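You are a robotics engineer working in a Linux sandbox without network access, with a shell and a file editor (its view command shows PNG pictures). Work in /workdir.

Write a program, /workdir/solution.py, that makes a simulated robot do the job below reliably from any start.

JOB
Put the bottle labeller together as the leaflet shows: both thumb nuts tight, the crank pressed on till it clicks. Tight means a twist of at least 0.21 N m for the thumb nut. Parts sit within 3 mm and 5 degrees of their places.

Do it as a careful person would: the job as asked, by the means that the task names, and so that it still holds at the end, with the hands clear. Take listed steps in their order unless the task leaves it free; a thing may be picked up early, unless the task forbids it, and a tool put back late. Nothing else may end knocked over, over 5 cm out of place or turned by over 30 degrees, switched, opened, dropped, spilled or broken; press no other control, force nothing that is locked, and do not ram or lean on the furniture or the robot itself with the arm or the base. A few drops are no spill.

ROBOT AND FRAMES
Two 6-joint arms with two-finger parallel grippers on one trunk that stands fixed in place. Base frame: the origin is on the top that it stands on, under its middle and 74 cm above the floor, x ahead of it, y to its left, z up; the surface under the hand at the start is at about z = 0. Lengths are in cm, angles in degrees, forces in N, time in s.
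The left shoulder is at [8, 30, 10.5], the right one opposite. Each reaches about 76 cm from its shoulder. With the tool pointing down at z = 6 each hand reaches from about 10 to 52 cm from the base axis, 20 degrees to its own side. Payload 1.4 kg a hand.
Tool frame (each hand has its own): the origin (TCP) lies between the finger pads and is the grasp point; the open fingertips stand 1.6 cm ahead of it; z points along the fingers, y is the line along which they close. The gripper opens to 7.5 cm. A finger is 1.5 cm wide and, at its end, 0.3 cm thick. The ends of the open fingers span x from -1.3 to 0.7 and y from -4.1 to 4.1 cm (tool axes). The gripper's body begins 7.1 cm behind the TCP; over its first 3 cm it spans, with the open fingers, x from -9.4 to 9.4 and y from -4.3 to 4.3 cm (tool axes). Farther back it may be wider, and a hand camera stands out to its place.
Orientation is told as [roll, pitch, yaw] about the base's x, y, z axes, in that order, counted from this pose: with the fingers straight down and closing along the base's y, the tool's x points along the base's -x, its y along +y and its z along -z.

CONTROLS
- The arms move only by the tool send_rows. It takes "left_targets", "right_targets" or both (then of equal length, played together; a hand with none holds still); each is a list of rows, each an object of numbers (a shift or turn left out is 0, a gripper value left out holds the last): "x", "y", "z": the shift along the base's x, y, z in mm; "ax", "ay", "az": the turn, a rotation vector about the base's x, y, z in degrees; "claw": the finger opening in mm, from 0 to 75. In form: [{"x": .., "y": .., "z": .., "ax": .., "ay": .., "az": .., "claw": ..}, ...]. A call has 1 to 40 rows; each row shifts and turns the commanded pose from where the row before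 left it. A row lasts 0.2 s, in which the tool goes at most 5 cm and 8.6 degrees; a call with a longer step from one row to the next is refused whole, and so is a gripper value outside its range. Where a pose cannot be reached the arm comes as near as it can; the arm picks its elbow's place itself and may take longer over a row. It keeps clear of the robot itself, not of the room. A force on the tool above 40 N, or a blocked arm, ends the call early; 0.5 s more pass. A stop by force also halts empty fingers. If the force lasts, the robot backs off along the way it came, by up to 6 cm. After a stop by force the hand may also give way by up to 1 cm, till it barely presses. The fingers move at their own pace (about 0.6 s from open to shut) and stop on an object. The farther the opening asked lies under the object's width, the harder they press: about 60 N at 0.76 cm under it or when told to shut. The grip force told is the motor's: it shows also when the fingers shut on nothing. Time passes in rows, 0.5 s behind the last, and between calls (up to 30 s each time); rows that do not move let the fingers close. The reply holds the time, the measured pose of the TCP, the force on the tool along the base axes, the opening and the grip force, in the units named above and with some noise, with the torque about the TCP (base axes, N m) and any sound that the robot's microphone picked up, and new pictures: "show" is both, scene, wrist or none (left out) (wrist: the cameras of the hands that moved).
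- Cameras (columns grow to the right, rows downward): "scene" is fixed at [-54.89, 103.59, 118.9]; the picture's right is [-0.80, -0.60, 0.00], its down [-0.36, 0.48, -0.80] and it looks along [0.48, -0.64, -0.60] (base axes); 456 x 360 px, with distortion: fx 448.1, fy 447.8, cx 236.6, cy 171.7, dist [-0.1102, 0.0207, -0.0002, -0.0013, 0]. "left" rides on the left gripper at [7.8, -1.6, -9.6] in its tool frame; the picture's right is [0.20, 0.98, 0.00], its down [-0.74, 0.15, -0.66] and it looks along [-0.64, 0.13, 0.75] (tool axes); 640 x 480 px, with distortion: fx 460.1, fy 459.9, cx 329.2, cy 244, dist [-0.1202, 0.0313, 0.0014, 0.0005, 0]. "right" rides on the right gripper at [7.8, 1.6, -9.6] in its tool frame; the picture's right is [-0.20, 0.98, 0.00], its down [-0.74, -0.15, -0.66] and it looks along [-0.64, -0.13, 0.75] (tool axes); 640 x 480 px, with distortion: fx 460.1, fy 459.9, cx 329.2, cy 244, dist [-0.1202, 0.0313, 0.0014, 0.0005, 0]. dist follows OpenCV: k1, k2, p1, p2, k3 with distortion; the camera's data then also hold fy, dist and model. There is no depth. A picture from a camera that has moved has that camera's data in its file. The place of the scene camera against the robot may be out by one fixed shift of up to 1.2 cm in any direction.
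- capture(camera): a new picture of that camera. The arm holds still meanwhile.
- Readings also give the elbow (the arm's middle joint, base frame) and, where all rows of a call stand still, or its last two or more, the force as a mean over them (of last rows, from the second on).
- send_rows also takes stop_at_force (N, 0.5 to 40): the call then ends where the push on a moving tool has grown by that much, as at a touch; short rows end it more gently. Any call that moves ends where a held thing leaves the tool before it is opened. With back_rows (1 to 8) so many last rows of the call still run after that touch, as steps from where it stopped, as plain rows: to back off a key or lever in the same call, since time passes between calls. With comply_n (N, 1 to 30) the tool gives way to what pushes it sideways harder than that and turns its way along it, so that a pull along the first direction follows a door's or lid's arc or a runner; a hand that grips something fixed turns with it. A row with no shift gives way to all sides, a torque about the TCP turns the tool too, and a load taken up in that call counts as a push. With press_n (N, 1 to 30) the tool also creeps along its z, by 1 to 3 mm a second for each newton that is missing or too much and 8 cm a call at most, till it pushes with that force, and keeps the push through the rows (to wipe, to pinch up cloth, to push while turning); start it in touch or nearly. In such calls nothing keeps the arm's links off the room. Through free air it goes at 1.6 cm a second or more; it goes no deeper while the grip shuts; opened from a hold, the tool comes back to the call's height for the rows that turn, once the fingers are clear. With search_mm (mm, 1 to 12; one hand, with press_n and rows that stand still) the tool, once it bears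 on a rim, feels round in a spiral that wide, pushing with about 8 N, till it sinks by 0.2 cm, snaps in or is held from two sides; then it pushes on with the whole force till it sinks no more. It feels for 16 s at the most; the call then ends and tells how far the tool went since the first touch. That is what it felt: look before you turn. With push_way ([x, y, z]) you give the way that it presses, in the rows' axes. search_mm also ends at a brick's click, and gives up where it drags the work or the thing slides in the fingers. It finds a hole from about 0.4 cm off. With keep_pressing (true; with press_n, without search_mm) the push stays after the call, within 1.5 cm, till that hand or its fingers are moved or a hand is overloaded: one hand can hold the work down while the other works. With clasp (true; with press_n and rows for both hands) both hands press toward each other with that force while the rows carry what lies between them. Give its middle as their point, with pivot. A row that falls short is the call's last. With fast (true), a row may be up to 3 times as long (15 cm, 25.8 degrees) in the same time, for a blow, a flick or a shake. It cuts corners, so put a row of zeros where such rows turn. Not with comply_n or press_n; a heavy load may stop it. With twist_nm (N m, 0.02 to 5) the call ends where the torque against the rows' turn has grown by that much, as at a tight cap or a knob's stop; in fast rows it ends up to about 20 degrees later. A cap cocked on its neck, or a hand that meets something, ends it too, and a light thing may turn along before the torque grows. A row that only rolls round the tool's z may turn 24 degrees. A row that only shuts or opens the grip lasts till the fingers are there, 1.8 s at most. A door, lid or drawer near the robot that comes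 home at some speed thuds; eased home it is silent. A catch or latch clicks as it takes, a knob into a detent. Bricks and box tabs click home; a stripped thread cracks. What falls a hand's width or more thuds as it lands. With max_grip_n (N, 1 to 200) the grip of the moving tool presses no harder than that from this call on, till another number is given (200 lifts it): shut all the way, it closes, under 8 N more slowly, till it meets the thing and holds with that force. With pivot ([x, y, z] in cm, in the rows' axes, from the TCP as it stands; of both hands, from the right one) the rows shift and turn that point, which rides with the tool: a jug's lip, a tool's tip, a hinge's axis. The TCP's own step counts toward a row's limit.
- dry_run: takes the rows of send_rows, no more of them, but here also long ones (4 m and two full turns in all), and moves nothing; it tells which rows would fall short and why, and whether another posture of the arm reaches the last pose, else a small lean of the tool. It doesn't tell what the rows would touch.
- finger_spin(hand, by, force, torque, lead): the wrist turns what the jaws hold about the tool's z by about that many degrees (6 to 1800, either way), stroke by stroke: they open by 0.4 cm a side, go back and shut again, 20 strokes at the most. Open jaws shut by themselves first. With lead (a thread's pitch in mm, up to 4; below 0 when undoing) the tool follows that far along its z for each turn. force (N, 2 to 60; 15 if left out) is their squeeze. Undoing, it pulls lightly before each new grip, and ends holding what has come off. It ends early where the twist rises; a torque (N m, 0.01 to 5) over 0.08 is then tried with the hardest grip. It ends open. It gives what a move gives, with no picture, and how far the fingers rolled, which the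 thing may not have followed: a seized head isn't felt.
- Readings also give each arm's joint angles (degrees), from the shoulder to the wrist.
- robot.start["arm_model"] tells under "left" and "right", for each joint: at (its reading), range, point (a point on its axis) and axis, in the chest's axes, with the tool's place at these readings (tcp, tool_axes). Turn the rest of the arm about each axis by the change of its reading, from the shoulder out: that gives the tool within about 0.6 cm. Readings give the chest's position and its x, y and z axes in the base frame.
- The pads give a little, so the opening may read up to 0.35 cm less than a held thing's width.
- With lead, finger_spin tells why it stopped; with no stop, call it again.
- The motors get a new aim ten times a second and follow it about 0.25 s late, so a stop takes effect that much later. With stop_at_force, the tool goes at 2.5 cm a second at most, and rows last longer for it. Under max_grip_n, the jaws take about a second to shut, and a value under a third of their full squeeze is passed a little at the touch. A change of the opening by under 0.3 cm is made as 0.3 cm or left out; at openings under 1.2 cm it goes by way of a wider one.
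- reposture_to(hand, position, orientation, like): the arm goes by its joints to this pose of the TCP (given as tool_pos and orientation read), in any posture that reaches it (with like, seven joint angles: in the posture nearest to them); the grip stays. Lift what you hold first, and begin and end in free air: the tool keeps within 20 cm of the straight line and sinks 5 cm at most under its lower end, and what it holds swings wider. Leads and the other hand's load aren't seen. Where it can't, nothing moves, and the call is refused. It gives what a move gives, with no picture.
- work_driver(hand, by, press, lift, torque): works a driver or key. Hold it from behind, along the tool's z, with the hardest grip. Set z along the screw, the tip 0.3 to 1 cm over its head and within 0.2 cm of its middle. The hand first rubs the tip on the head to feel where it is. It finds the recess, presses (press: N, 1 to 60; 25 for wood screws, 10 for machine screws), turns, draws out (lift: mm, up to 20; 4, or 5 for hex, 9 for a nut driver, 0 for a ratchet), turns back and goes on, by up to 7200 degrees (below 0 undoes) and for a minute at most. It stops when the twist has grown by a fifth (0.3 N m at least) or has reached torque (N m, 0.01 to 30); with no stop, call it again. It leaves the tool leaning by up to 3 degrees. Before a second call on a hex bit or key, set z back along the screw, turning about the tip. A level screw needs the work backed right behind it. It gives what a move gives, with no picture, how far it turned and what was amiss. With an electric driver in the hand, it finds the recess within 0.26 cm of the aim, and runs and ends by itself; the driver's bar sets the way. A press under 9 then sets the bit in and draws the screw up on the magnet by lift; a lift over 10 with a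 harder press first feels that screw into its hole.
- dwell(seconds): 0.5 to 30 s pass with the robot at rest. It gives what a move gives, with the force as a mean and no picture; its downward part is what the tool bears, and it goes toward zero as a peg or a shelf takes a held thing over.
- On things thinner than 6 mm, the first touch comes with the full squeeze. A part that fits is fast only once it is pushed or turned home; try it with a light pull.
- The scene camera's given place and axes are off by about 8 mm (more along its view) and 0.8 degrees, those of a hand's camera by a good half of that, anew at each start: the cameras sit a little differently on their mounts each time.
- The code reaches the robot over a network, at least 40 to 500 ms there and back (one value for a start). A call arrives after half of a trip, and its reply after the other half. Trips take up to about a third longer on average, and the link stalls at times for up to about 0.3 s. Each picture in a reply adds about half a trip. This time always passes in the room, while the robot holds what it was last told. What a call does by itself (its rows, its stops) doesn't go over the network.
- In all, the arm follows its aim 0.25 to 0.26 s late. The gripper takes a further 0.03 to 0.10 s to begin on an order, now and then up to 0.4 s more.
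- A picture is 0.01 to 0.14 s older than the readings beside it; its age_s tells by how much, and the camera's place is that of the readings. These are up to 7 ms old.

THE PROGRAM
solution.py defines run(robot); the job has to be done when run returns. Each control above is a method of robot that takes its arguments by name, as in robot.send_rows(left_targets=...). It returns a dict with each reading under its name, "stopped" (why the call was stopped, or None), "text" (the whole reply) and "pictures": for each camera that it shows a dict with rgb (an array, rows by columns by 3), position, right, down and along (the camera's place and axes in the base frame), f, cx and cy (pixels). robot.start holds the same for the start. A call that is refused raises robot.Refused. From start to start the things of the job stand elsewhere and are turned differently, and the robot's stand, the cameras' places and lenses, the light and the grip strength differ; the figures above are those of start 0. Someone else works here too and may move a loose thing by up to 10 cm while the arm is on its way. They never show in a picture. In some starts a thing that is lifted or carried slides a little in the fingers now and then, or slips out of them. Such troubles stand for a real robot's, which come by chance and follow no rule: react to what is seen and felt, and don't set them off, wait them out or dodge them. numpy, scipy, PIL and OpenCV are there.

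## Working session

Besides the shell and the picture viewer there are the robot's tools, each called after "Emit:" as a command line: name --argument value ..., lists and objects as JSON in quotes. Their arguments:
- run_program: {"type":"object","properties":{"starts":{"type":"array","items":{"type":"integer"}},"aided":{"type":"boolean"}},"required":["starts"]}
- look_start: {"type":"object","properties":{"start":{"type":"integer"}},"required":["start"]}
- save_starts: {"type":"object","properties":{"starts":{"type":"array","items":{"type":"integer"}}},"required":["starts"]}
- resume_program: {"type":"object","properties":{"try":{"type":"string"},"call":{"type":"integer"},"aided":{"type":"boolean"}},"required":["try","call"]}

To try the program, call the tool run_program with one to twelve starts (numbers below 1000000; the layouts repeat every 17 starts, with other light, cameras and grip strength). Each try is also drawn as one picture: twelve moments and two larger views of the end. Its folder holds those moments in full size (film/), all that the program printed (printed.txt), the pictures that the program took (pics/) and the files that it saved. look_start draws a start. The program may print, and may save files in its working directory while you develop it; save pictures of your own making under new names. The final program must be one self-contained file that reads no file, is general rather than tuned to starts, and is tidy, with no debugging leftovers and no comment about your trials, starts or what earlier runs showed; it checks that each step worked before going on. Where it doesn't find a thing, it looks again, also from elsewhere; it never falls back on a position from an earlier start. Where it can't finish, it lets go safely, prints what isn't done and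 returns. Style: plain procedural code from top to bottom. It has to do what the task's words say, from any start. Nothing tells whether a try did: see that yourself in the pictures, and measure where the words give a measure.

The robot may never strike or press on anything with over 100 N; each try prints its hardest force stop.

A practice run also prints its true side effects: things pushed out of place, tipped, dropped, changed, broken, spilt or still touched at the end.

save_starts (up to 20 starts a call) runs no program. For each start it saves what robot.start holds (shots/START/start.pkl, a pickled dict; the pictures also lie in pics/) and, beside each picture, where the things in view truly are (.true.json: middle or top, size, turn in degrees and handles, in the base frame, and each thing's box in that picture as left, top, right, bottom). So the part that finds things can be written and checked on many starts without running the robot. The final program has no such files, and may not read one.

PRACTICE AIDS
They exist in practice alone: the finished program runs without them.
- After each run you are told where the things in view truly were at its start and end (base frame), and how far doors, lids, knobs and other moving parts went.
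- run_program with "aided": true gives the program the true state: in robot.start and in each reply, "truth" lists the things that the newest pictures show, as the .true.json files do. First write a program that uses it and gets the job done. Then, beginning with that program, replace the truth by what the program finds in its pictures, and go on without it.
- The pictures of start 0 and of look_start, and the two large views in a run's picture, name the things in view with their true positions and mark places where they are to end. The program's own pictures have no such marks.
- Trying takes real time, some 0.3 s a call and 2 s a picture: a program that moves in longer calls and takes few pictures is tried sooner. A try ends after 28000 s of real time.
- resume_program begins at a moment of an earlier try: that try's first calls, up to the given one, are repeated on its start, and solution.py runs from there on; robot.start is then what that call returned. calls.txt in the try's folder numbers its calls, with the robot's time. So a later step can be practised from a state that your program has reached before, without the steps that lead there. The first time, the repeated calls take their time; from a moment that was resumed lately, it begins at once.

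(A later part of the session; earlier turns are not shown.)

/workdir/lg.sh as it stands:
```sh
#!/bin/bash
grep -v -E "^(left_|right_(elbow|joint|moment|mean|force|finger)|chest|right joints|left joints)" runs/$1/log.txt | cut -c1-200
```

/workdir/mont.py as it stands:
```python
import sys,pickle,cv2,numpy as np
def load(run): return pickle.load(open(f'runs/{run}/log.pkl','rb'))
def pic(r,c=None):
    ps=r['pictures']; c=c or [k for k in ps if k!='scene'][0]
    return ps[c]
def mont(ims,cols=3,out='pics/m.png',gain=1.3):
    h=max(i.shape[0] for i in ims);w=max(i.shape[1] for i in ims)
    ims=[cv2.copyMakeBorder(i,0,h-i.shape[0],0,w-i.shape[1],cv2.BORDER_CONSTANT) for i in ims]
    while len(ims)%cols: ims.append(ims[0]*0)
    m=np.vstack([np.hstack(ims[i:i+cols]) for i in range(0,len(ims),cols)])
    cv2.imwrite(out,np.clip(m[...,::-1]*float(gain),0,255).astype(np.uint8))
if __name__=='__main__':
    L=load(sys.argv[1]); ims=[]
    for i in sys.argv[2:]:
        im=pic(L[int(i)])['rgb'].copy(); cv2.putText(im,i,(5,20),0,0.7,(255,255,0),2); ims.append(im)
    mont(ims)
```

```bash
cd /workdir && cat src/85_handling.py
```

```text
# ---------------------------------------------------------------- handling parts

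HOPS = ((0, 0), (-1, 0), (1, 0), (0, 1), (0, -1), (-2, 0), (2, 0))


def score_in(name, T, view):
    mark_known([view], name)
    _, share, count, _ = fit(name, T, [view], (3, 2), [0.03] * 3 + [0.003] * 3, 1.5)
    return share * agreement(name, T, [view]) if count > 15 else None


def grips_width(hand, width):
    return -min(0.7, 0.8 * width) < opening(hand) - width < 0.4


def is_holding(hand):
    return bool(ARM[hand]['load']) and grips_width(hand, ARM[hand]['load']['grip']['width'])


def held_pose(hand):
    return true_pose(hand) @ ARM[hand]['load']['pose']


def shut(hand, force):
    send(hand, [ARM[hand]['aim']] * 5, claw=0, max_grip_n=force)


def release(hand, width):
    send(hand, [ARM[hand]['aim']] * 3, claw=width, max_grip_n=200)


def approach(name, hand, tool, width):
    """Brings the hand near its pose at a part and takes a last look. Returns that pose, put right."""
    on_part, way = inv(THINGS[name]) @ tool, way_out(tool)
    make_room(hand)
    travel(hand, solve(hand, shift(*3.5 * way) @ tool)[0], width)
    home_in(hand, tool, way, (3.0, 2.6))
    view = look(hand)
    T = fit(name, THINGS[name], [view], (20, 14, 9, 6, 4, 3, 2), [0.5, 0.5, 0.04, 0.01, 0.01, 0.01], 0.01,
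            view['T'][:3, :3])[0]
    score = score_in(name, T, view)
    note('approach', name, score=score, moved=change(THINGS[name], T, centre(name)), view=view, items=[(name, T)])
    if score is not None and score < 0.25:
        raise Trouble('the %s is no longer where it was' % name)
    THINGS[name] = levelled(name, T)
    return THINGS[name] @ on_part


def grip_part(name, grasp):
    """Closes the fingers on a part where it is."""
    hand, grip = grasp['hand'], grasp['grip']
    tool = approach(name, hand, grasp['tool'], grip['open'])
    home_in(hand, tool, way_out(tool), (2.1, 1.6, 1.0, 0.4, 0.1, 0))
    shut(hand, handling(name)['force'])
    off = (inv(true_pose(hand)) @ tool)[:3, 3] * (1, 0, 1)
    note('closed', name, width=opening(hand), off=off, force=STATE['reply'][hand + '_finger_force'])
    if not grips_width(hand, grip['width']):
        raise Trouble('the fingers missed the %s' % name)
    ARM[hand]['load'] = dict(name=name, grip=grip, pose=shift(*off) @ inv(grip['pose']))
    STATE['last seen'][name] = centre(name)
    del THINGS[name]


def slips(load, view):
    """Poses that a held part may have slipped to, ever farther; how much less likely they are, and the fit they need."""
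    tool, pad, swing = view['tool'], np.array([0, 0, 0.8]), np.eye(6)[4]
    yield [tool @ load['pose']], 0, 0.8
    sink = np.r_[unit(tool[2, :3] * (-1, 0, -1)), 0, 0, 0]
    moves = [far * sink for far in (-0.5, 0.5, 1.0)] + [angle * swing for angle in (-0.3, -0.15, 0.15, 0.3)]
    yield [tool @ nudged(load['pose'], move, pad) for move in moves], 0.06, 0.48
    swung = [tool @ nudged(load['pose'], angle * swing, pad) for angle in np.linspace(-1.8, 1.8, 37)]
    slid, middle = grid(-2, 2, -2, 2, 0.2) @ tool[:3, [0, 2]].T, middle_of(shape_of(load['name']))
    starts = best_poses(load['name'], [(T[:3, :3], apply(T, middle) + slid, [view]) for T in swung], 7, 5)
    yield [fit(load['name'], T, [view], (14, 9, 6, 4), [1, 0.1, 1, 0.02, 0.3, 0.02], 0.01, tool[:3, :3])[0]
           for T in starts], 0.15, 0


def see_load(hand, view):
    """Finds how the part sits in the fingers."""
    load, tool = ARM[hand]['load'], view['tool']
    if not is_holding(hand):
        raise Trouble('the %s has slipped out of the fingers' % load['name'])
    best, merit = None, 0.35
    for starts, doubt, enough in slips(load, view):
        for start in starts:
            T, share, count, _ = fit(load['name'], start, [view], (14, 9, 6, 4, 3, 2),
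                                     [0.1, 0.05, 0.1, 0.01, 0.03, 0.01], 0.01, tool[:3, :3])
            if share - doubt > merit and count > 30:
                best, merit = T, share - doubt
        if merit > enough or is_on_pin(load['name'], held_pose(hand)):
            break
    note('load', load['name'], share=merit, moved=None if best is None else change(load['pose'], inv(tool) @ best, load['pose'][:3, 3]), view=view, items=[(load['name'], tool @ load['pose'] if best is None else best)])
    if best is not None:
        load['pose'] = inv(tool) @ turned_to_bore(load['name'], best, [view])


def check_room(hand, T):
    """Makes sure that the hand can take the part to T, as the part now sits in the fingers."""
    load = ARM[hand]['load']
    q, margin = solve(hand, np.array([shift(z=2), shift()]) @ T @ inv(load['pose']))
    note('room', load['name'], margin=margin.min(), gap=clearance(hand, q, opening(hand)).min())
    if margin.min() < -1.5 or clearance(hand, q, opening(hand)).min() < -0.6:
        raise Trouble('the %s has moved too far in the fingers' % load['name'])


def see_deck(view):
    """The deck's pose as it shows from here."""
    T, share, count = deck_in(view)
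    note('deck', 'deck', share=share, count=count, moved=change(THINGS['deck'], T, centre('deck')), view=view, items=[('deck', T)])
    if count > 120 and share < 0.22:
        STATE['deck lost'] = True
        raise Trouble('the deck is no longer where it was')
    return T if share > 0.3 else THINGS['deck']


def sag(hand):
    """How far the aim lies under the tool; this is what makes the tool press."""
    return true_pose(hand)[2, 3] - aimed(hand)[2, 3]


def bearing(hand):
    return STATE['reply'][hand + '_force'][2]


def height_over(hand, T):
    return held_pose(hand)[2, 3] - T[2, 3]


def lower(hand, T, free, top=np.inf):
    """Lowers the held part towards the pose T till it bears on something. Returns how high over T it is then.

    Free is the arm's sag with nothing under the part. The steps grow once the part is below the height top.
    """
    while not (sag(hand) > free + 0.4 and bearing(hand) > 3.5 or sag(hand) > free + 1.3 or height_over(hand, T) < -0.6):
        if height_over(hand, T) < 0.1 and (bearing(hand) > 2 or sag(hand) > free + 0.8):
            break
        push(hand, 0.6 if bearing(hand) < 2 and 0.6 < height_over(hand, T) < top - 0.3 else 0.3)
        if top < np.inf and norm((held_pose(hand) - T)[:2, 3]) > 0.55:
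            raise Trouble('the %s slides down beside its place' % ARM[hand]['load']['name'])
        note('lower', '', height=height_over(hand, T), sag=sag(hand) - free, miss=miss(hand, T @ inv(ARM[hand]['load']['pose']), ARM[hand]['load']['pose'][:3, 3]), force=np.array(STATE['reply'][hand + '_force']))
    return height_over(hand, T)


def ease_off(hand):
    """Takes the push off what the hand bears on."""
    for _ in range(7):
        if bearing(hand) > 3:
            push(hand, -min(0.09 * bearing(hand), 1.2))


def wiggle(hand, radius, twist):
    """Rubs the held part round in a circle on what it bears on, and twists it to and fro."""
    start, before, point = aimed(hand), true_pose(hand), ARM[hand]['load']['pose'][:3, 3]
    a = np.linspace(0, 2 * np.pi, max(15, int(110 * twist)))
    moves = np.c_[radius * np.cos(a), radius * np.sin(a), 0 * a, 0 * a, 0 * a, twist * np.sin(2 * a)]
    q, margin = solve(hand, np.array([nudged(start, x, apply(start, point)) for x in moves] + [start]))
    if not send(hand, q[margin >= min(0, margin[-1])]):
        raise Trouble('the %s hand was stopped' % hand)
    went = change(before, true_pose(hand), apply(before, point))
    note('wiggle', '', radius=radius, went=went, force=np.array(STATE['reply'][hand + '_force']))
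    if went[2] < -0.15:
        correct(hand, went * (1, 1, 0, 0, 0, 1), point)


def let_go(hand):
    load = ARM[hand]['load']
    ease_off(hand)
    THINGS[load['name']], ARM[hand]['load'] = held_pose(hand), None
    release(hand, load['grip']['open'])
    rise(hand, way_out(aimed(hand)), 3.0)


def set_down(grasp):
    """Sets the held part down on the table."""
    hand, load = grasp['hand'], ARM[grasp['hand']]['load']
    rest = grasp['tool'] @ inv(grasp['grip']['pose'])
    travel(hand, solve(hand, shift(z=2.5) @ grasp['tool'])[0])
    see_load(hand, look(hand))
    check_room(hand, rest)
    home_in(hand, rest @ inv(load['pose']), UP, (1.8, 1.2, 0.6), load['pose'][:3, 3])
    lower(hand, rest, sag(hand))
    let_go(hand)


def bring_over(name, grasp):
    """Brings the held part over its pin. Returns the pose of its seat as it shows, and the line of sight to the pin."""
    hand, entry = grasp['hand'], entry_of(name)
    load = ARM[hand]['load']
    on_deck = inv(THINGS['deck']) @ grasp['tool'] @ inv(grasp['grip']['pose'])
    goal = THINGS['deck'] @ on_deck
    travel(hand, solve(hand, shift(z=entry + HOVER) @ grasp['tool'])[0])
    for heights in ((1.4, 1.2), (1.0, 0.8)):
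        home_in(hand, goal @ inv(load['pose']), UP, entry + np.array(heights), load['pose'][:3, 3])
        view = look(hand)
        see_load(hand, view)
        check_room(hand, goal)
        goal = see_deck(view) @ on_deck
    return goal, apply(seat(name), entry * UP) - view['T'][:3, 3]


def line_up(hand, T):
    """Brings the held part just over the pose T, and exactly in line with it."""
    load = ARM[hand]['load']
    for _ in range(8):
        if height_over(hand, T) < 0.45:
            push(hand, -0.4)
    for height in (0.65, 0.5, 0.35, 0.25, 0.2, 0.15):
        x = miss(hand, T @ inv(load['pose']), load['pose'][:3, 3])
        note('over', '', miss=x)
        if height < 0.3 and norm(x[:2]) < 0.05 or x[2] > -0.1:
            break
        correct(hand, np.r_[0.8 * x[:2], np.clip(x[2] + height, -0.3, -0.05), 0.5 * x[3:]], load['pose'][:3, 3])


def work_down(name, hand, goal, top, enough):
    """Lowers the held part from over the height top, wiggling it where it sticks. Returns its first and last height."""
    line_up(hand, shift(z=top) @ goal)
    free = sag(hand)
    first = height = lower(hand, goal, free, top)
    for count, radius in enumerate((0.25, 0.3, 0.45, 0.6, 0.45)):
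        if height < enough or count and height > top - 0.35:
            break
        wiggle(hand, radius, handling(name).get('twist', 0.12) * (1 + 0.25 * count))
        height = lower(hand, goal, free, top)
    return first, height


def insert(name, grasp):
    """Puts the held part on its pin and lowers it as far as it goes.

    Sight tells least along its own line, so a part that lands on the rim is tried farther along that line
    first: the height at which it landed tells which way.
    """
    hand, entry = grasp['hand'], entry_of(name)
    enough = entry - 0.3 if 'nut' in name or name == 'crank' else 0.3 if name == 'reel cover' else 0.6
    for spacing in np.array([1, 1.5, 0.7]) * handling(name).get('hop', 0.18):
        goal, sight_line = bring_over(name, grasp)
        along = unit(sight_line * (1, 1, 0))
        first, height = work_down(name, hand, goal, entry, enough)
        lead = np.clip((first - entry) * (sight_line @ along) / sight_line[2], -0.3, 0.3)
        for ahead, aside in HOPS:
            if height < max(enough, entry - 0.6):
                break
            hop = (lead + spacing * ahead) * along + spacing * aside * np.cross(UP, along)
            note('hop', name, lead=lead, hop=hop, height=height - entry)
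            height = work_down(name, hand, shift(*hop) @ goal, max(first, entry), enough)[1]
        if height < max(enough, 0.8):
            if 'nut' in name:
                turn_along(twisted(aimed(hand), 6 * np.arange(1, 8)), twist_nm=0.2)
            return let_go(hand)
        ease_off(hand)
        rise(hand)
    STATE['deck lost'] = True
    raise Trouble('the %s did not go onto its place' % name)


# ---------------------------------------------------------------- nuts and crank

def turn_along(poses, **options):
    """Turns the right hand through these poses. Returns whether the twist stopped it."""
    q, margin = solve('right', poses)
    before = true_pose('right')
    ran = margin.min() > -1.5 and send('right', q, **options)
    note('turn', '', ran=ran, went=change(before, true_pose('right'), before[:3, 3]), moment=np.array(STATE['reply']['right_moment']), force=np.array(STATE['reply']['right_force']), width=opening('right'))
    if not ran and 'torque' not in (STATE['reply']['stopped'] or ''):
        raise Trouble('the right hand was stopped while it turned')
    return not ran


def twisted(T, degrees):
    """The pose turned clockwise about its own upright, for each of the angles."""
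    return frame(about(2, -np.radians(degrees)) @ T[:3, :3], T[:3, 3])


def twist():
    return STATE['reply']['right_moment'][2]


def turn_to(stroke, goal):
    """Turns the open right hand, where it is, to one of the stroke's directions."""
    at = np.argmax([np.trace(tool[:3, :3].T @ aimed('right')[:3, :3]) for tool in stroke])
    way = np.linspace(at, goal, abs(goal - at) + 1).astype(int)
    turn_along(shift(*aimed('right')[:3, 3] - stroke[at, :3, 3]) @ stroke[way])


def tighten(idle):
    """Turns the gripped nut on in small steps. Returns the greatest twist, beyond the idle one, that lasted."""
    twists, most = [0, 0], 0
    while most < TIGHT + 0.16 and len(twists) < 28:
        turn_along(twisted(aimed('right'), np.array([2.0, 2.0, 2.0])))
        twists.append(twist() - idle)
        most = max(most, np.median(twists[-3:]))
    return most


def screw(name):
    """Runs a nut down its thread, stroke by stroke, and tightens it."""
    hand, grip = 'right', handling(name)['grips'][0]
    (stroke, way_in), over = nut_stroke(name), np.clip(off_seat(name, THINGS[name])[1], 0, 0.9)
    tool = approach(name, hand, shift(z=over) @ stroke[way_in], grip['width'] + 1.4)
    stroke = shift(*(tool - stroke[way_in])[:2, 3], 0.1) @ stroke
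    home_in(hand, stroke[way_in], UP, over + np.array([2.1, 1.5, 0.9, 0.4, 0.2]))
    idle, seated, turns = [0.08], False, (len(stroke) - 1) / 60
    for count in range(int(10 / turns)):
        turn_to(stroke, 0)
        home_in(hand, stroke[0], UP, max(over - LEAD * turns * count, 0) + np.array([0.05, 0]))
        shut(hand, 60 if seated else 30)
        if not grips_width(hand, grip['width']):
            raise Trouble('the fingers missed the %s' % name)
        reached = tighten(np.median(idle)) if seated else 0
        if reached > TIGHT + 0.08:
            print('The %s is tight at %.2f N m.' % (name, reached))
            STATE['tight'].add(name)
            break
        if not seated:
            push(hand, 0.15)
        seated = not seated and turn_along(shift(*aimed(hand)[:3, 3] - stroke[0, :3, 3]) @ stroke[1:], twist_nm=0.2)
        if not seated:
            idle.append(twist())
        release(hand, grip['width'] + 1.4)
    release(hand, grip['width'] + 1.4)
    turn_to(stroke, way_in)
    THINGS[name] = seat(name)
    rise(hand, UP, 3.0)


def crank_angle(T, deck):
    return np.degrees(yaw_of(inv(deck) @ T))


def fasten_crank():
    """Takes the crank on its shaft by the hub, turns it to where the leaflet has it and presses it till it clicks."""
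    name, hand = 'crank', 'right'
    angle, options = crank_angle(THINGS[name], THINGS['deck']), []
    level = seat(name) @ frame(about(2, np.radians(angle)), (0, 0, 0.15))
    for grip in grips((0, 0, 1.3), 2.4, (0, -6, 6, -12, 12), (0, 180), pads=PADS[:1]):
        for share in (1, 0.5):
            tools = twisted(level @ grip['pose'], np.linspace(0, share * angle, 12))
            q, margin = solve(hand, frame(t=np.outer((0, 3.5), UP))[:, None] @ tools)
            room = min(margin.min() / 6, clearance(hand, q[0], grip['open'], [name, 'deck', 'winding spool']).min(), 1.5)
            merit = room - grip['cost'] + 2 * share * (room > 0.3 or abs(angle) < 20)
            options.append((merit, share, dict(hand=hand, tool=tools[0], grip=dict(grip, pose=inv(THINGS[name]) @ tools[0]))))
    _, share, grasp = max(options, key=lambda option: option[0])
    note('crank', name, angle=angle, options=np.array([o[0] for o in options]))
    grip_part(name, grasp)
    angle *= share
    for _ in range(3):
        if abs(angle) > 1 and turn_along(twisted(aimed(hand), np.linspace(0, angle, int(abs(angle) / 5) + 2)[1:]), twist_nm=0.4):
            break
        view = look(hand)
        see_load(hand, view)
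        angle = crank_angle(held_pose(hand), see_deck(view)) * (share == 1)
    if share == 1:
        press(hand)
    let_go(hand)


def press(hand):
    """Pushes the held part straight down, harder and harder, till something clicks."""
    free, start = sag(hand), true_pose(hand)
    while not STATE['clicked'] and bearing(hand) < 34 and sag(hand) < free + 6:
        aside = 0.04 * np.array(STATE['reply'][hand + '_force'][:2])
        correct(hand, np.r_[aside, -0.35, 0, 0, 0], np.zeros(3), 0.3)
        off = miss(hand, start, np.zeros(3))
        note('press', '', miss=off, sag=sag(hand) - free, force=np.array(STATE['reply'][hand + '_force']))
        if norm(off[:2]) > 1.2 or off[2] > 2:
            break


# ---------------------------------------------------------------- the job

def is_on_pin(name, T):
    beside, over, lean = off_seat(name, T)
    return beside < 0.5 and over < entry_of(name) - 0.1 and lean < 0.2


def is_done(name):
    beside, over, lean = off_seat(name, THINGS[name])
    note('check', name, beside=beside, over=over, lean=np.degrees(lean))
    if name == 'crank' and not (STATE['clicked'] and abs(crank_angle(THINGS[name], THINGS['deck'])) < 4):
        return False
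    return ('nut' not in name or name in STATE['tight']) and beside < 0.3 and abs(over) < 0.27 and lean < np.radians(3.5)


def mount(name):
    """Takes a part to its seat, by way of the table if it has to be gripped anew, and sees that it sits there."""
    if STATE.pop('deck lost', False):
        find_again('deck')
    hand = side_of(name)
    for _ in range(7):
        locate(name, hand)
        if is_done(name):
            THINGS[name] = seat(name)
            return
        hand = 'right'
        if 'nut' in name and is_on_pin(name, THINGS[name]):
            screw(name)
        elif name == 'crank' and is_on_pin(name, THINGS[name]):
            fasten_crank()
        else:
            source, target, final = plan(name)
            note('plan', name, hand=source['hand'], final=final, pinch=not target, costs=np.array([source['cost'], (target or source)['cost'], source['grip']['cost']]), tilts=np.degrees(np.arccos(-0.99999 * np.array([source['tool'][2, 2], (target or source)['tool'][2, 2]]))), at=centre(name))
            grip_part(name, source)
            rise(source['hand'])
            if final:
                insert(name, target)
                hand = source['hand']
            elif target:
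                set_down(target)
            else:
                put_aside(source['hand'])
    raise Trouble('the %s does not come to sit in its place' % name)


def put_aside(hand):
    """Sets the held part down on a free spot, upright or else as it hangs."""
    load, R = ARM[hand]['load'], held_pose(hand)[:3, :3]
    name, grip = load['name'], dict(load['grip'], pose=inv(load['pose']))
    for way, lift in ((upright(R[:, 2] * np.sign(R[2, 2])) @ R, 0), (R, 0), (R, 0.5)):
        poses = [resting_at(name, spin @ way, spot + lift * UP)
                 for spot in free_spots(name) for spin in about(2, np.arange(8) * np.pi / 4)]
        grasps = [grasp for T in poses for grasp in rate_grasps(name, T, grips=[grip]) if grasp['hand'] == hand]
        if costs_of(grasps).min() < np.inf:
            return set_down(grasps[costs_of(grasps).argmin()])
    raise Trouble('no place was found to set the %s down' % name)


def free_hand(hand, attempt):
    """Empties a hand and lifts it clear. A part that is on its pin is left there."""
    load = ARM[hand]['load']
    if not is_holding(hand):
        if load:
            STATE['last seen'][load['name']], ARM[hand]['load'] = held_pose(hand)[:3, 3], None
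        release(hand, opening(hand) + 1.5)
        rise(hand, way_out(aimed(hand)))
    elif is_on_pin(load['name'], held_pose(hand)):
        let_go(hand)
    elif attempt < 2:
        rise(hand)
        put_aside(hand)
    else:
        lower(hand, np.eye(4), sag(hand))
        let_go(hand)


def recover():
    for hand in ARM:
        for attempt in range(4):
            try:
                free_hand(hand, attempt)
                break
            except Trouble as trouble:
                print(trouble)


def managed(step, attempts, *arguments):
    """Tries a step again after each trouble. Returns whether it got done."""
    for _ in range(attempts):
        try:
            step(*arguments)
            return True
        except Trouble as trouble:
            print(trouble)
            STATE['shunned'] += [true_pose(hand) for hand in ARM]
            note('trouble', '', text=str(trouble) + ' | ' + str(STATE['reply']['stopped']))
            recover()
    return False


def run(robot):
    """Mounts the parts in their order. The peel plate, which nothing holds, is checked once more at the end."""
    STATE.update({'robot': robot, 'reply': robot.start, 'wall': -58.5, 'unseen height': 9.5, 'sightings': [],
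                  'doubtful': [], 'last seen': {}, 'shunned': [], 'tight': set(), 'clicked': False})
    for hand in PARKED:
        set_up_arm(hand, robot.start)
    left = list(SEATS) + ['peel plate']
    if managed(survey, 2):
        for name in STATE['doubtful']:
            managed(locate, 1, name, side_of(name))
        while left and managed(mount, 5, left[0]):
            left.pop(0)
            STATE['shunned'].clear()
    for hand in ARM:
        managed(park, 2, hand)
    print('Not in place: ' + ', '.join(dict.fromkeys(left)) if left else 'The labeller is put together.')
```

```bash
cd /workdir && cat hooks.py drop.py && ./lg.sh 021_start612 | grep -E " (DROP|FAILED|trouble|search|again|plan) |heard| ! " | cut -c1-220 | tail -70
```

```text
# ---------------------------------------------------------------- DEV
import pickle, time, traceback, copy
_LOG, _PICS, _N = [], [], [0]
def _fmt(k, v):
    if isinstance(v, np.ndarray) and v.shape == (6,): v = v * [10, 10, 10, 57.3, 57.3, 57.3]; return k + '=[' + ' '.join('%.1f' % x for x in v) + ']'
    if isinstance(v, np.ndarray): return k + '=[' + ' '.join('%.2f' % x for x in v.ravel()) + ']'
    if isinstance(v, (float, np.floating)): return '%s=%.2f' % (k, v)
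    return '%s=%s' % (k, v)
def note(tag, name, view=None, items=(), **k):
    line = '%4d %6.0f %s %s ' % (_N[0], STATE['reply']['time_s'], tag, name) + ' '.join(_fmt(a, b) for a, b in k.items())
    if view is not None:
        line += ' pic%d' % view['id']; _PICS[view['id']].setdefault('items', []).extend(items)
    open('log.txt', 'a').write(line + '\n')
_make_view = make_view
def make_view(hand, picture):
    v = _make_view(hand, picture); v['id'] = len(_PICS)
    _PICS.append(dict(hand=hand, picture={**picture, 'rgb': cv2.imencode('.jpg', picture['rgb'], [1, 97, cv2.IMWRITE_JPEG_SAMPLING_FACTOR, cv2.IMWRITE_JPEG_SAMPLING_FACTOR_444])[1]}, width=v['width'], call=_N[0],
                      load=v['load'] and dict(name=v['load']['name'], pose=v['load']['pose'].copy()), things=dict(THINGS)))
    return v
class _Robot:
    def __init__(s, r): s.r = r; s.start = r.start; s.Refused = r.Refused
    def __getattr__(s, n):
        def f(**k):
            if time.time() - _T0[0] > globals().get('_LIMIT', 4500): raise RuntimeError('dev time limit')
            _N[0] += 1; r = getattr(s.r, n)(**k)
            _LOG.append(dict(n=_N[0], control=n, args=k, aim={h: ARM[h]['aim'].copy() for h in ARM}, reply={a: b for a, b in r.items() if a != 'pictures'}))
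            extra = {a: b for a, b in r.items() if b is not None and not a.startswith(('left_', 'right_', 'chest', 'left joints', 'right joints')) and a not in ('time_s', 'text', 'pictures', 'truth')}
            if extra and n != 'capture': open('log.txt', 'a').write('%4d ! %s\n' % (_N[0], extra))
            return r
        return f
def _dump(robot):
    pickle.dump(dict(log=_LOG, pics=_PICS, arm={h: {k: v for k, v in a.items() if k != 'view'} for h, a in ARM.items()}, things=THINGS, wall=STATE['wall'], snap=_SNAP), open('dev.pkl', 'wb'))
_SNAP, _RESUME = {}, None
_mount = mount
def _state():
    return pickle.dumps(dict(arm={h: {k: ({a: b for a, b in v.items() if a in ('hand', 'f', 'c', 'width', 'load', 'q', 'inside', 'T', 'tool')} if k == 'view' else v) for k, v in a.items()} for h, a in ARM.items()},
        things=THINGS, state={k: v for k, v in STATE.items() if k not in ('robot', 'reply', 'sightings')}))
def mount(name):
    if not any(a['load'] for a in ARM.values()): _SNAP[name, _N[0]] = _state()
    note('mount', name, real=time.time() - _T0[0]); _dump(None)
    _mount(name)
_T0 = [0]
def _resumed(robot):
    import zlib, base64
    name, n, blob = _RESUME; S = pickle.loads(zlib.decompress(base64.b64decode(blob))); _N[0] = n
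    ARM.update(S['arm']); THINGS.update(S['things']); STATE.update(S['state'], robot=robot, reply=robot.start, shunned=[])
    left = list(SEATS)[list(SEATS).index(name):]
    left = [n for n in left if n not in globals().get('_SKIP', ())][:globals().get('_COUNT', 99)]
    while left and managed(mount, globals().get('_TRIES', 5), left[0]): left.pop(0)
    for hand in ARM: managed(park, 2, hand)
    print('left', left)
_run = run
def run(robot):
    t0 = _T0[0] = time.time()
    try: (_resumed if _RESUME else _run)(_Robot(robot))
    except Exception: print(traceback.format_exc()[-1500:])
    finally: _dump(robot); print('real %.0f s, cpu %.0f s, %d MB, %d calls, %d pics' % (time.time() - t0, time.process_time(), __import__('resource').getrusage(0).ru_maxrss // 1024, _N[0], len(_PICS)))
# practice only: let go of parts in mid carry, to try the recovery
_DROPPED, _DR, _TRAVEL, _TRUTH = {}, [None], [0], {}
_send, _travel, _note = send, travel, note
_LIMIT = 5500
def travel(*a, **k):
    _TRAVEL[0] = 1
    try: return _travel(*a, **k)
    finally: _TRAVEL[0] = 0
def send(hand, path, claw=None, **o):
    load = ARM[hand]['load']
    if _DR[0] is None: _DR[0] = np.random.default_rng(int(abs(ARM['left']['told'][:3, 3].sum() + STATE['robot'].start['pictures']['left']['rgb'].sum())))
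    if _TRAVEL[0] and load and claw is None and len(path) > 6 and load['name'] not in _DROPPED and is_holding(hand) and _DR[0].random() < (0.85 if load["name"][:4] in ("peel", "brid", "cran") else _P):
        k = _DR[0].integers(2, len(path)); _DROPPED[load['name']] = 1
        _send(hand, path[:k]); _note('DROP', load['name'], at=held_pose(hand)[:3, 3], up=held_pose(hand)[2, :3])
        _send(hand, [ARM[hand]['aim']] * 3, claw=opening(hand) + 1.2); _send(hand, [ARM[hand]['aim']] * 4, claw=0)
        ARM[hand]['aim'] = joints(hand); return False
    return _send(hand, path, claw, **o)
_P = 0.4
_managed = managed
def managed(step, attempts, *a):
    ok = _managed(step, attempts, *a)
    if not ok and step is mount: _note('FAILED', a[0]); print('FAILED', a[0]); return True
    return ok
def screw(name):
    STATE['tight'].add(name); STATE['skip'] = name
_is_done = is_done
def is_done(name):
    return ('nut' in name and is_on_pin(name, THINGS[name])) or _is_done(name)
1056   2327 trouble  text=the right hand was stopped on its way | stopped in row 7 (right hand): the arm was blocked; the commanded pose is now the measured one
1057 ! {'stops so far': 2}
1058 ! {'stops so far': 2}
1059 ! {'stops so far': 2}
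1060 ! {'stops so far': 2}
1061 ! {'stops so far': 2}
1062 ! {'stops so far': 2}
1064 ! {'stopped': 'stopped in row 9 (right hand): the arm was blocked; the commanded pose is now the measured one', 'the right forearm leant on something, up to 13 N': '', 'stops so far': 3, 'stopped
1064   2340 trouble  text=the right hand was stopped on its way | stopped in row 9 (right hand): the arm was blocked; the commanded pose is now the measured one
1065 ! {'stops so far': 3}
1066 ! {'stops so far': 3}
1067 ! {'stops so far': 3}
1068 ! {'stops so far': 3}
1069 ! {'stops so far': 3}
1070 ! {'stopped': 'stopped in row 4 (right hand): the arm was blocked; the commanded pose is now the measured one', 'the right forearm leant on something, up to 12 N': '', 'stops so far': 4, 'stopped
1070   2348 trouble  text=the right hand was stopped on its way | stopped in row 4 (right hand): the arm was blocked; the commanded pose is now the measured one
1071 ! {'stops so far': 4}
1072 ! {'stops so far': 4}
1073 ! {'stops so far': 4}
1074 ! {'stops so far': 4}
1075 ! {'stops so far': 4}
1076 ! {'stopped': 'stopped in row 4 (right hand): the arm was blocked; the commanded pose is now the measured one', 'the right forearm leant on something, up to 13 N': '', 'stops so far': 5, 'stopped
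1076   2356 trouble  text=the right hand was stopped on its way | stopped in row 4 (right hand): the arm was blocked; the commanded pose is now the measured one
1077 ! {'stops so far': 5}
1078 ! {'stops so far': 5}
1079 ! {'stops so far': 5}
1080 ! {'stops so far': 5}
1080   2362 FAILED winding spool 
1081 ! {'stops so far': 5}
1082 ! {'stopped': 'stopped in row 7 (right hand): the arm was blocked; the commanded pose is now the measured one', 'the right forearm leant on something, up to 21 N': '', 'stops so far': 6, 'stopped
1082   2366 trouble  text=the right hand was stopped on its way | stopped in row 7 (right hand): the arm was blocked; the commanded pose is now the measured one
1083 ! {'stops so far': 6}
1084 ! {'stops so far': 6}
1085 ! {'stops so far': 6}
1086 ! {'stops so far': 6}
1087 ! {'stops so far': 6}
1088 ! {'the right forearm leant on something, up to 25 N': '', 'stops so far': 6}
1090 ! {'stopped': 'stopped in row 5 (right hand): the arm was blocked (forearm on something outside); the commanded pose is now the measured one', 'the right forearm leant on something, up to 39 N': 
1090   2378 trouble  text=the right hand was stopped on its way | stopped in row 5 (right hand): the arm was blocked (forearm on something outside); the commanded pose is now the measured one
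1091 ! {'hardest press of base, trunk or arm so far': '37 N', 'stops so far': 7}
1092 ! {'hardest press of base, trunk or arm so far': '37 N', 'stops so far': 7}
1093 ! {'hardest press of base, trunk or arm so far': '37 N', 'stops so far': 7}
1094 ! {'hardest press of base, trunk or arm so far': '37 N', 'stops so far': 7}
1095 ! {'the right forearm leant on something, up to 17 N': '', 'hardest press of base, trunk or arm so far': '37 N', 'stops so far': 7}
1097 ! {'stopped': 'stopped in row 3 (right hand): the arm was blocked; the commanded pose is now the measured one', 'the right forearm leant on something, up to 37 N': '', 'hardest press of base, tru
1097   2387 trouble  text=the right hand was stopped on its way | stopped in row 3 (right hand): the arm was blocked; the commanded pose is now the measured one
1098 ! {'hardest press of base, trunk or arm so far': '37 N', 'stops so far': 8}
1099 ! {'hardest press of base, trunk or arm so far': '37 N', 'stops so far': 8}
1100 ! {'hardest press of base, trunk or arm so far': '37 N', 'stops so far': 8}
1101 ! {'hardest press of base, trunk or arm so far': '37 N', 'stops so far': 8}
1102 ! {'hardest press of base, trunk or arm so far': '37 N', 'stops so far': 8}
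1103 ! {'stopped': 'stopped in row 2 (right hand): the arm was blocked; the commanded pose is now the measured one', 'the right forearm leant on something, up to 12 N': '', 'hardest press of base, tru
1103   2395 trouble  text=the right hand was stopped on its way | stopped in row 2 (right hand): the arm was blocked; the commanded pose is now the measured one
1104 ! {'hardest press of base, trunk or arm so far': '37 N', 'stops so far': 9}
1105 ! {'hardest press of base, trunk or arm so far': '37 N', 'stops so far': 9}
1106 ! {'hardest press of base, trunk or arm so far': '37 N', 'stops so far': 9}
1107 ! {'hardest press of base, trunk or arm so far': '37 N', 'stops so far': 9}
1108 ! {'hardest press of base, trunk or arm so far': '37 N', 'stops so far': 9}
1109 ! {'stopped': 'stopped in row 4 (right hand): the arm was blocked (forearm on something outside); the commanded pose is now the measured one', 'the right forearm leant on something, up to 17 N': 
1109   2404 trouble  text=the right hand was stopped on its way | stopped in row 4 (right hand): the arm was blocked (forearm on something outside); the commanded pose is now the measured one
1110 ! {'hardest press of base, trunk or arm so far': '37 N', 'stops so far': 10}
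1111 ! {'hardest press of base, trunk or arm so far': '37 N', 'stops so far': 10}
1112 ! {'hardest press of base, trunk or arm so far': '37 N', 'stops so far': 10}
1113 ! {'hardest press of base, trunk or arm so far': '37 N', 'stops so far': 10}
1113   2409 FAILED crank 
1114 ! {'hardest press of base, trunk or arm so far': '37 N', 'stops so far': 10}
1115 ! {'hardest press of base, trunk or arm so far': '37 N', 'stops so far': 10}
1117 ! {'hardest press of base, trunk or arm so far': '37 N', 'stops so far': 10}
1119 ! {'hardest press of base, trunk or arm so far': '37 N', 'stops so far': 10}
1121 ! {'hardest press of base, trunk or arm so far': '37 N', 'stops so far': 10}
```

```bash
cd /workdir && cat sh.py t69.py dev.py resume.py | head -220; ls runs/021_start612 | head -20
```

```text
from dev import *
import sys
a=sys.argv[2:]; k=dict(x.split('=') for x in a if '=' in x); ids=[]
for x in a:
    if '=' not in x: ids+=list(range(int(x.split('-')[0]),int(x.split('-')[-1])+1))
show(sys.argv[1],ids,**{n:eval(v) for n,v in k.items()})
from t38 import *
import time
def state(run,n):
    D=load_run(run); at_call(D,n); i=max(i for i,p in enumerate(D['pics']) if p['call']<=n and p.get('items')); name,T=D['pics'][i]['items'][0]; THINGS[name]=T
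    for h in ARM: ARM[h]['load']=None
    return name
if __name__=='__main__':
  for run,n in (('020_start512',675),('020_start516',803),('020_start523',663),('020_start521',807),('020_start510',1097),('020_start523',889)):
    name=state(run,n); t=time.time(); P=pinches(name,THINGS[name]); t1=time.time()-t
    try:
        s,tg,fin=plan(name); print(run,name,len(P),'%.1fs %.1fs'%(t1,time.time()-t),s['hand'],'cost %.1f grip %.1f w %.1f'%(s['cost'],s['grip']['cost'],s['grip']['width']),'pinch' if tg is None else fin,'z',s['tool'][:3,2],'tip',apply(s['tool'],np.array([.1,0,1.5]))-centre(name))
    except Trouble as e: print(run,name,len(P),e)
import glob,pickle,cv2,numpy as np
from mont import mont
np.set_printoptions(precision=2,suppress=True,linewidth=200)
for f in sorted(glob.glob('/workdir/src/*.py')): exec(compile(open(f).read(),f,'exec'))
def draw(v,items,s=1,crop=None,gain=1.5):
    im=cv2.resize(np.clip(v['rgb']*float(gain),0,255).astype(np.uint8),None,fx=s,fy=s,interpolation=cv2.INTER_CUBIC); c=None
    for name,T in items:
        u=outline(v,name,T)[1]
        if c is None: c=project(v,apply(T,middle_of(shape_of(name))))*s
        for a in np.rint((u+.5)*s-.5).astype(int): im[max(a[1],0):a[1]+1+(s>2),max(a[0],0):a[0]+1+(s>2)]=(255,0,255)
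    if crop: im=cv2.getRectSubPix(im,(crop,crop),(float(round(c[0]))+.5,float(round(c[1]))+.5))
    return im
def explore_views(run):
    L=pickle.load(open(f'/workdir/runs/{run}/log.pkl','rb')); THINGS.clear()
    STATE.update({'reply':L[0],'wall':-59,'unseen height':0})
    for h in('right','left'): set_up_arm(h,L[0])
    V=[]
    for r in L[1:]:
        STATE['reply']=r['read']; h=r['hand']; v=make_view(h,r['pictures'][h]); v.update(tag=r['tag'],of=r.get('of'),truth=r['truth'])
        if r['tag']=='park': ARM[h]['mount'],s=fit_mount(v); place_view(v); print(h,'mount',s.round(2),change(ARM[h]['told'],ARM[h]['mount'],ARM[h]['told'][:3,3]))
        V.append(v)
    return L,V
def calibrated(run):
    L,V=explore_views(run); A,T=pickle.load(open(f'/workdir/runs/{run}/cal.pkl','rb')); ARM.update(A); THINGS.update(T)
    for v in V: place_view(v)
    return L,V
def note(*a,**k): pass
def load_run(run):
    D=pickle.load(open(f'/workdir/runs/{run}/dev.pkl','rb')); ARM.clear(); ARM.update(D['arm']); THINGS.clear(); THINGS.update(D['things'])
    STATE.update({'wall':D['wall'],'unseen height':0,'sightings':[],'last seen':{},'shunned':[]}); STATE['D']=D
    return D
def view_at(i,restore=True):
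    p=STATE['D']['pics'][i]; h=p['hand']; STATE['reply']={h+'_gripper_width':p['width']}; ARM[h]['load']=p['load']
    v=make_view(h,{**p['picture'],'rgb':cv2.imdecode(p['picture']['rgb'],1)}); v['id']=i; v['items']=p.get('items',[]); v['call']=p['call']
    if restore: THINGS.clear(); THINGS.update(p['things'])
    return v
def show(run,ids,cols=3,s=1,crop=None,allthings=False,gain=1.4,plain=False):
    load_run(run); ims=[]
    for i in ids:
        v=view_at(i); it=list(THINGS.items()) if allthings else v['items']
        if crop and not it: it=[('deck',THINGS['deck'])]
        im=draw(v,[] if plain else it,s,crop,gain) if s>=1 else cv2.resize(draw(v,it,1,None,gain),None,fx=s,fy=s,interpolation=cv2.INTER_AREA)
        cv2.putText(im,str(i),(5,20),0,.7,(255,255,0),2); ims.append(im)
    mont(ims,cols,gain=1)
_make_view0=make_view
def make_view(hand,picture):
    v=_make_view0(hand,picture); f,cx,cy=picture['f'],picture['cx'],picture['cy']
    mx,my=cv2.initUndistortRectifyMap(np.array([[f,0,cx],[0,picture['fy'],cy],[0,0,1]]),np.array(picture['dist']),None,np.array([[f,0,cx+30],[0,f,cy+25],[0,0,1]]),(WIDTH,HEIGHT),cv2.CV_32FC1)
    v['rgb']=cv2.remap(picture['rgb'],mx,my,cv2.INTER_CUBIC,borderMode=cv2.BORDER_REPLICATE); return v
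import sys,pickle,zlib,base64,subprocess
run,name=sys.argv[1:3]; extra=sys.argv[3:]
S=pickle.load(open(f'/workdir/runs/{run}/dev.pkl','rb'))['snap']
key=[k for k in S if k[0]==name or str(k[1])==name][0]
open('/tmp/res.py','w').write('_RESUME = %r\n'%((key[0],key[1],base64.b64encode(zlib.compress(S[key])).decode()),)+'\n'.join(extra)+'\n')
subprocess.run(['./build.sh','/tmp/res.py']); print('resume at call',key)
calls.txt
dev.pkl
film
film.png
log.txt
pics
printed.txt
solution.py
```

```bash
cd /workdir && ./lg.sh 021_start612 | awk '$1>=1035 && $1<=1066' | cut -c1-330; grep -n "^1056 !" runs/021_start612/log.txt | cut -c1-600; cat t38.py; python - <<'E'
import pickle,numpy as np
D=pickle.load(open('/workdir/runs/021_start612/dev.pkl','rb'))
for l in D['log']:
    if 1048<=l['n']<=1100:
        r=l['reply']; print(l['n'],l['control'],len(l['args'].get('right_targets',[])),r['right_tool_pos'],r['right_joint angles'],r['right_elbow'],bool(r['stopped']))
E
```

```text
1035 ! {'stops so far': 1}
1036   2295 approach winding spool score=0.60 moved=[0.4 -0.5 0.4 0.3 0.2 -0.0] pic228
1037 ! {'stops so far': 1}
1038 ! {'stops so far': 1}
1039 ! {'stops so far': 1}
1040 ! {'stops so far': 1}
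1041 ! {'stops so far': 1}
1042 ! {'stops so far': 1}
1043 ! {'stops so far': 1}
1043   2303 closed winding spool width=5.08 off=[-0.01 0.00 -0.18] force=60.10
1044 ! {'stops so far': 1}
1045 ! {'stops so far': 1}
1045   2307 DROP winding spool at=[37.51 -37.42 6.11] up=[-0.00 -0.01 1.00]
1046 ! {'stops so far': 1}
1047 ! {'stops so far': 1}
1047   2311 trouble  text=the right hand was stopped on its way | None
1048 ! {'stops so far': 1}
1049 ! {'stops so far': 1}
1050 ! {'stops so far': 1}
1051 ! {'stops so far': 1}
1051   2317 mount winding spool real=1773.23
1052 ! {'stops so far': 1}
1053 ! {'the right forearm leant on something, up to 8 N': '', 'stops so far': 1}
1054 ! {'the right forearm leant on something, up to 8 N': '', 'stops so far': 1}
1056 ! {'stopped': 'stopped in row 7 (right hand): the arm was blocked; the commanded pose is now the measured one', 'the right forearm leant on something, up to 13 N': '', 'stops so far': 2, 'stopped
1056   2327 trouble  text=the right hand was stopped on its way | stopped in row 7 (right hand): the arm was blocked; the commanded pose is now the measured one
1057 ! {'stops so far': 2}
1058 ! {'stops so far': 2}
1059 ! {'stops so far': 2}
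1060 ! {'stops so far': 2}
1060   2333 mount winding spool real=1778.85
1061 ! {'stops so far': 2}
1062 ! {'stops so far': 2}
1064 ! {'stopped': 'stopped in row 9 (right hand): the arm was blocked; the commanded pose is now the measured one', 'the right forearm leant on something, up to 13 N': '', 'stops so far': 3, 'stopped
1064   2340 trouble  text=the right hand was stopped on its way | stopped in row 9 (right hand): the arm was blocked; the commanded pose is now the measured one
1065 ! {'stops so far': 3}
1066 ! {'stops so far': 3}
1263:1056 ! {'stopped': 'stopped in row 7 (right hand): the arm was blocked; the commanded pose is now the measured one', 'the right forearm leant on something, up to 13 N': '', 'stops so far': 2, 'stopped in row 7 (right hand)': 'the arm was blocked; the commanded pose is now the measured one'}
from dev import *
import sys
def at_call(D,n):
    e=D['log'][n-1]; assert e['n']==n
    r=[x['reply'] for x in D['log'][:n] if 'right_tool_pos' in x['reply']][-1]; STATE['reply']=r
    for h in ARM: ARM[h]['aim']=D['log'][min(n,len(D['log'])-1)]['aim'][h]
    p=[p for p in D['pics'] if p['call']<=n][-1]; THINGS.clear(); THINGS.update(p['things']); return r
def parts(hand,q,width,load=None):
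    balls=hand_balls(hand,width); P=apply(true_pose(hand,q),balls[:,:3]); _,links,axes=forward(hand,q); out={}
    out['room']=(gap_to_room(P)-balls[:,3]).min()
    for n,T in THINGS.items(): out[n]=(gap_to_shape(shape_of(n),apply(inv(T),P))-balls[:,3]).min()
    out['table']=(P[:,2]-balls[:,3]).min()
    m=np.array([links[3],links[4]-6*axes[4]]); out['motors room']=gap_to_room(m).min()-4.8; out['motors things']=gap_to_things(m).min()-4.8
    return {k:round(float(v),1) for k,v in out.items() if v<4}
if __name__=='__main__':
    D=load_run(sys.argv[1]); hand=sys.argv[2]; print('wall',STATE['wall'])
    for n in map(int,sys.argv[3:]):
        r=at_call(D,n); q=joints(hand); print(n,D['log'][n-1]['control'],'q',np.degrees(q).round(),'aim',np.degrees(ARM[hand]['aim']).round(),'tcp',true_pose(hand)[:3,3].round(1),'z',true_pose(hand)[:3,2].round(2),'F',r[hand+'_force'],parts(hand,q,opening(hand)))
        print('    links',forward(hand,q)[1][2:5].round(1).tolist(),'cam',(true_pose(hand)@ARM[hand]['mount'])[:3,3].round(1))
1048 send_rows 3 [37.28, -37.1, 11.83] [-12.2, 7.7, 0.0, 97.0, 62.3, 95.4, 16.5] [11.4, -31.21, 36.71] False
1049 send_rows 4 [37.43, -37.08, 13.85] [-12.1, 7.7, 0.0, 92.4, 66.4, 95.4, 16.5] [11.4, -31.21, 36.71] False
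1050 send_rows 0 [37.44, -37.08, 13.86] [-12.1, 7.7, 0.0, 92.4, 66.4, 95.4, 16.5] [11.4, -31.21, 36.71] False
1051 send_rows 0 [37.44, -37.08, 13.87] [-12.1, 7.7, 0.0, 92.4, 66.4, 95.5, 16.5] [11.4, -31.21, 36.71] False
1052 send_rows 0 [37.45, -37.08, 13.88] [-12.1, 7.7, 0.0, 92.4, 66.4, 95.5, 16.5] [11.4, -31.21, 36.71] False
1053 send_rows 23 [35.25, -44.11, 17.49] [-47.6, 13.4, 0.0, 88.9, 82.0, 58.7, 66.7] [11.52, -35.99, 36.2] False
1054 send_rows 2 [35.25, -44.12, 17.49] [-47.6, 13.4, 0.0, 88.9, 82.0, 58.7, 66.8] [11.52, -35.99, 36.2] FalseTraceback (most recent call last):
  File "<stdin>", line 5, in <module>
KeyError: 'right_tool_pos'
```

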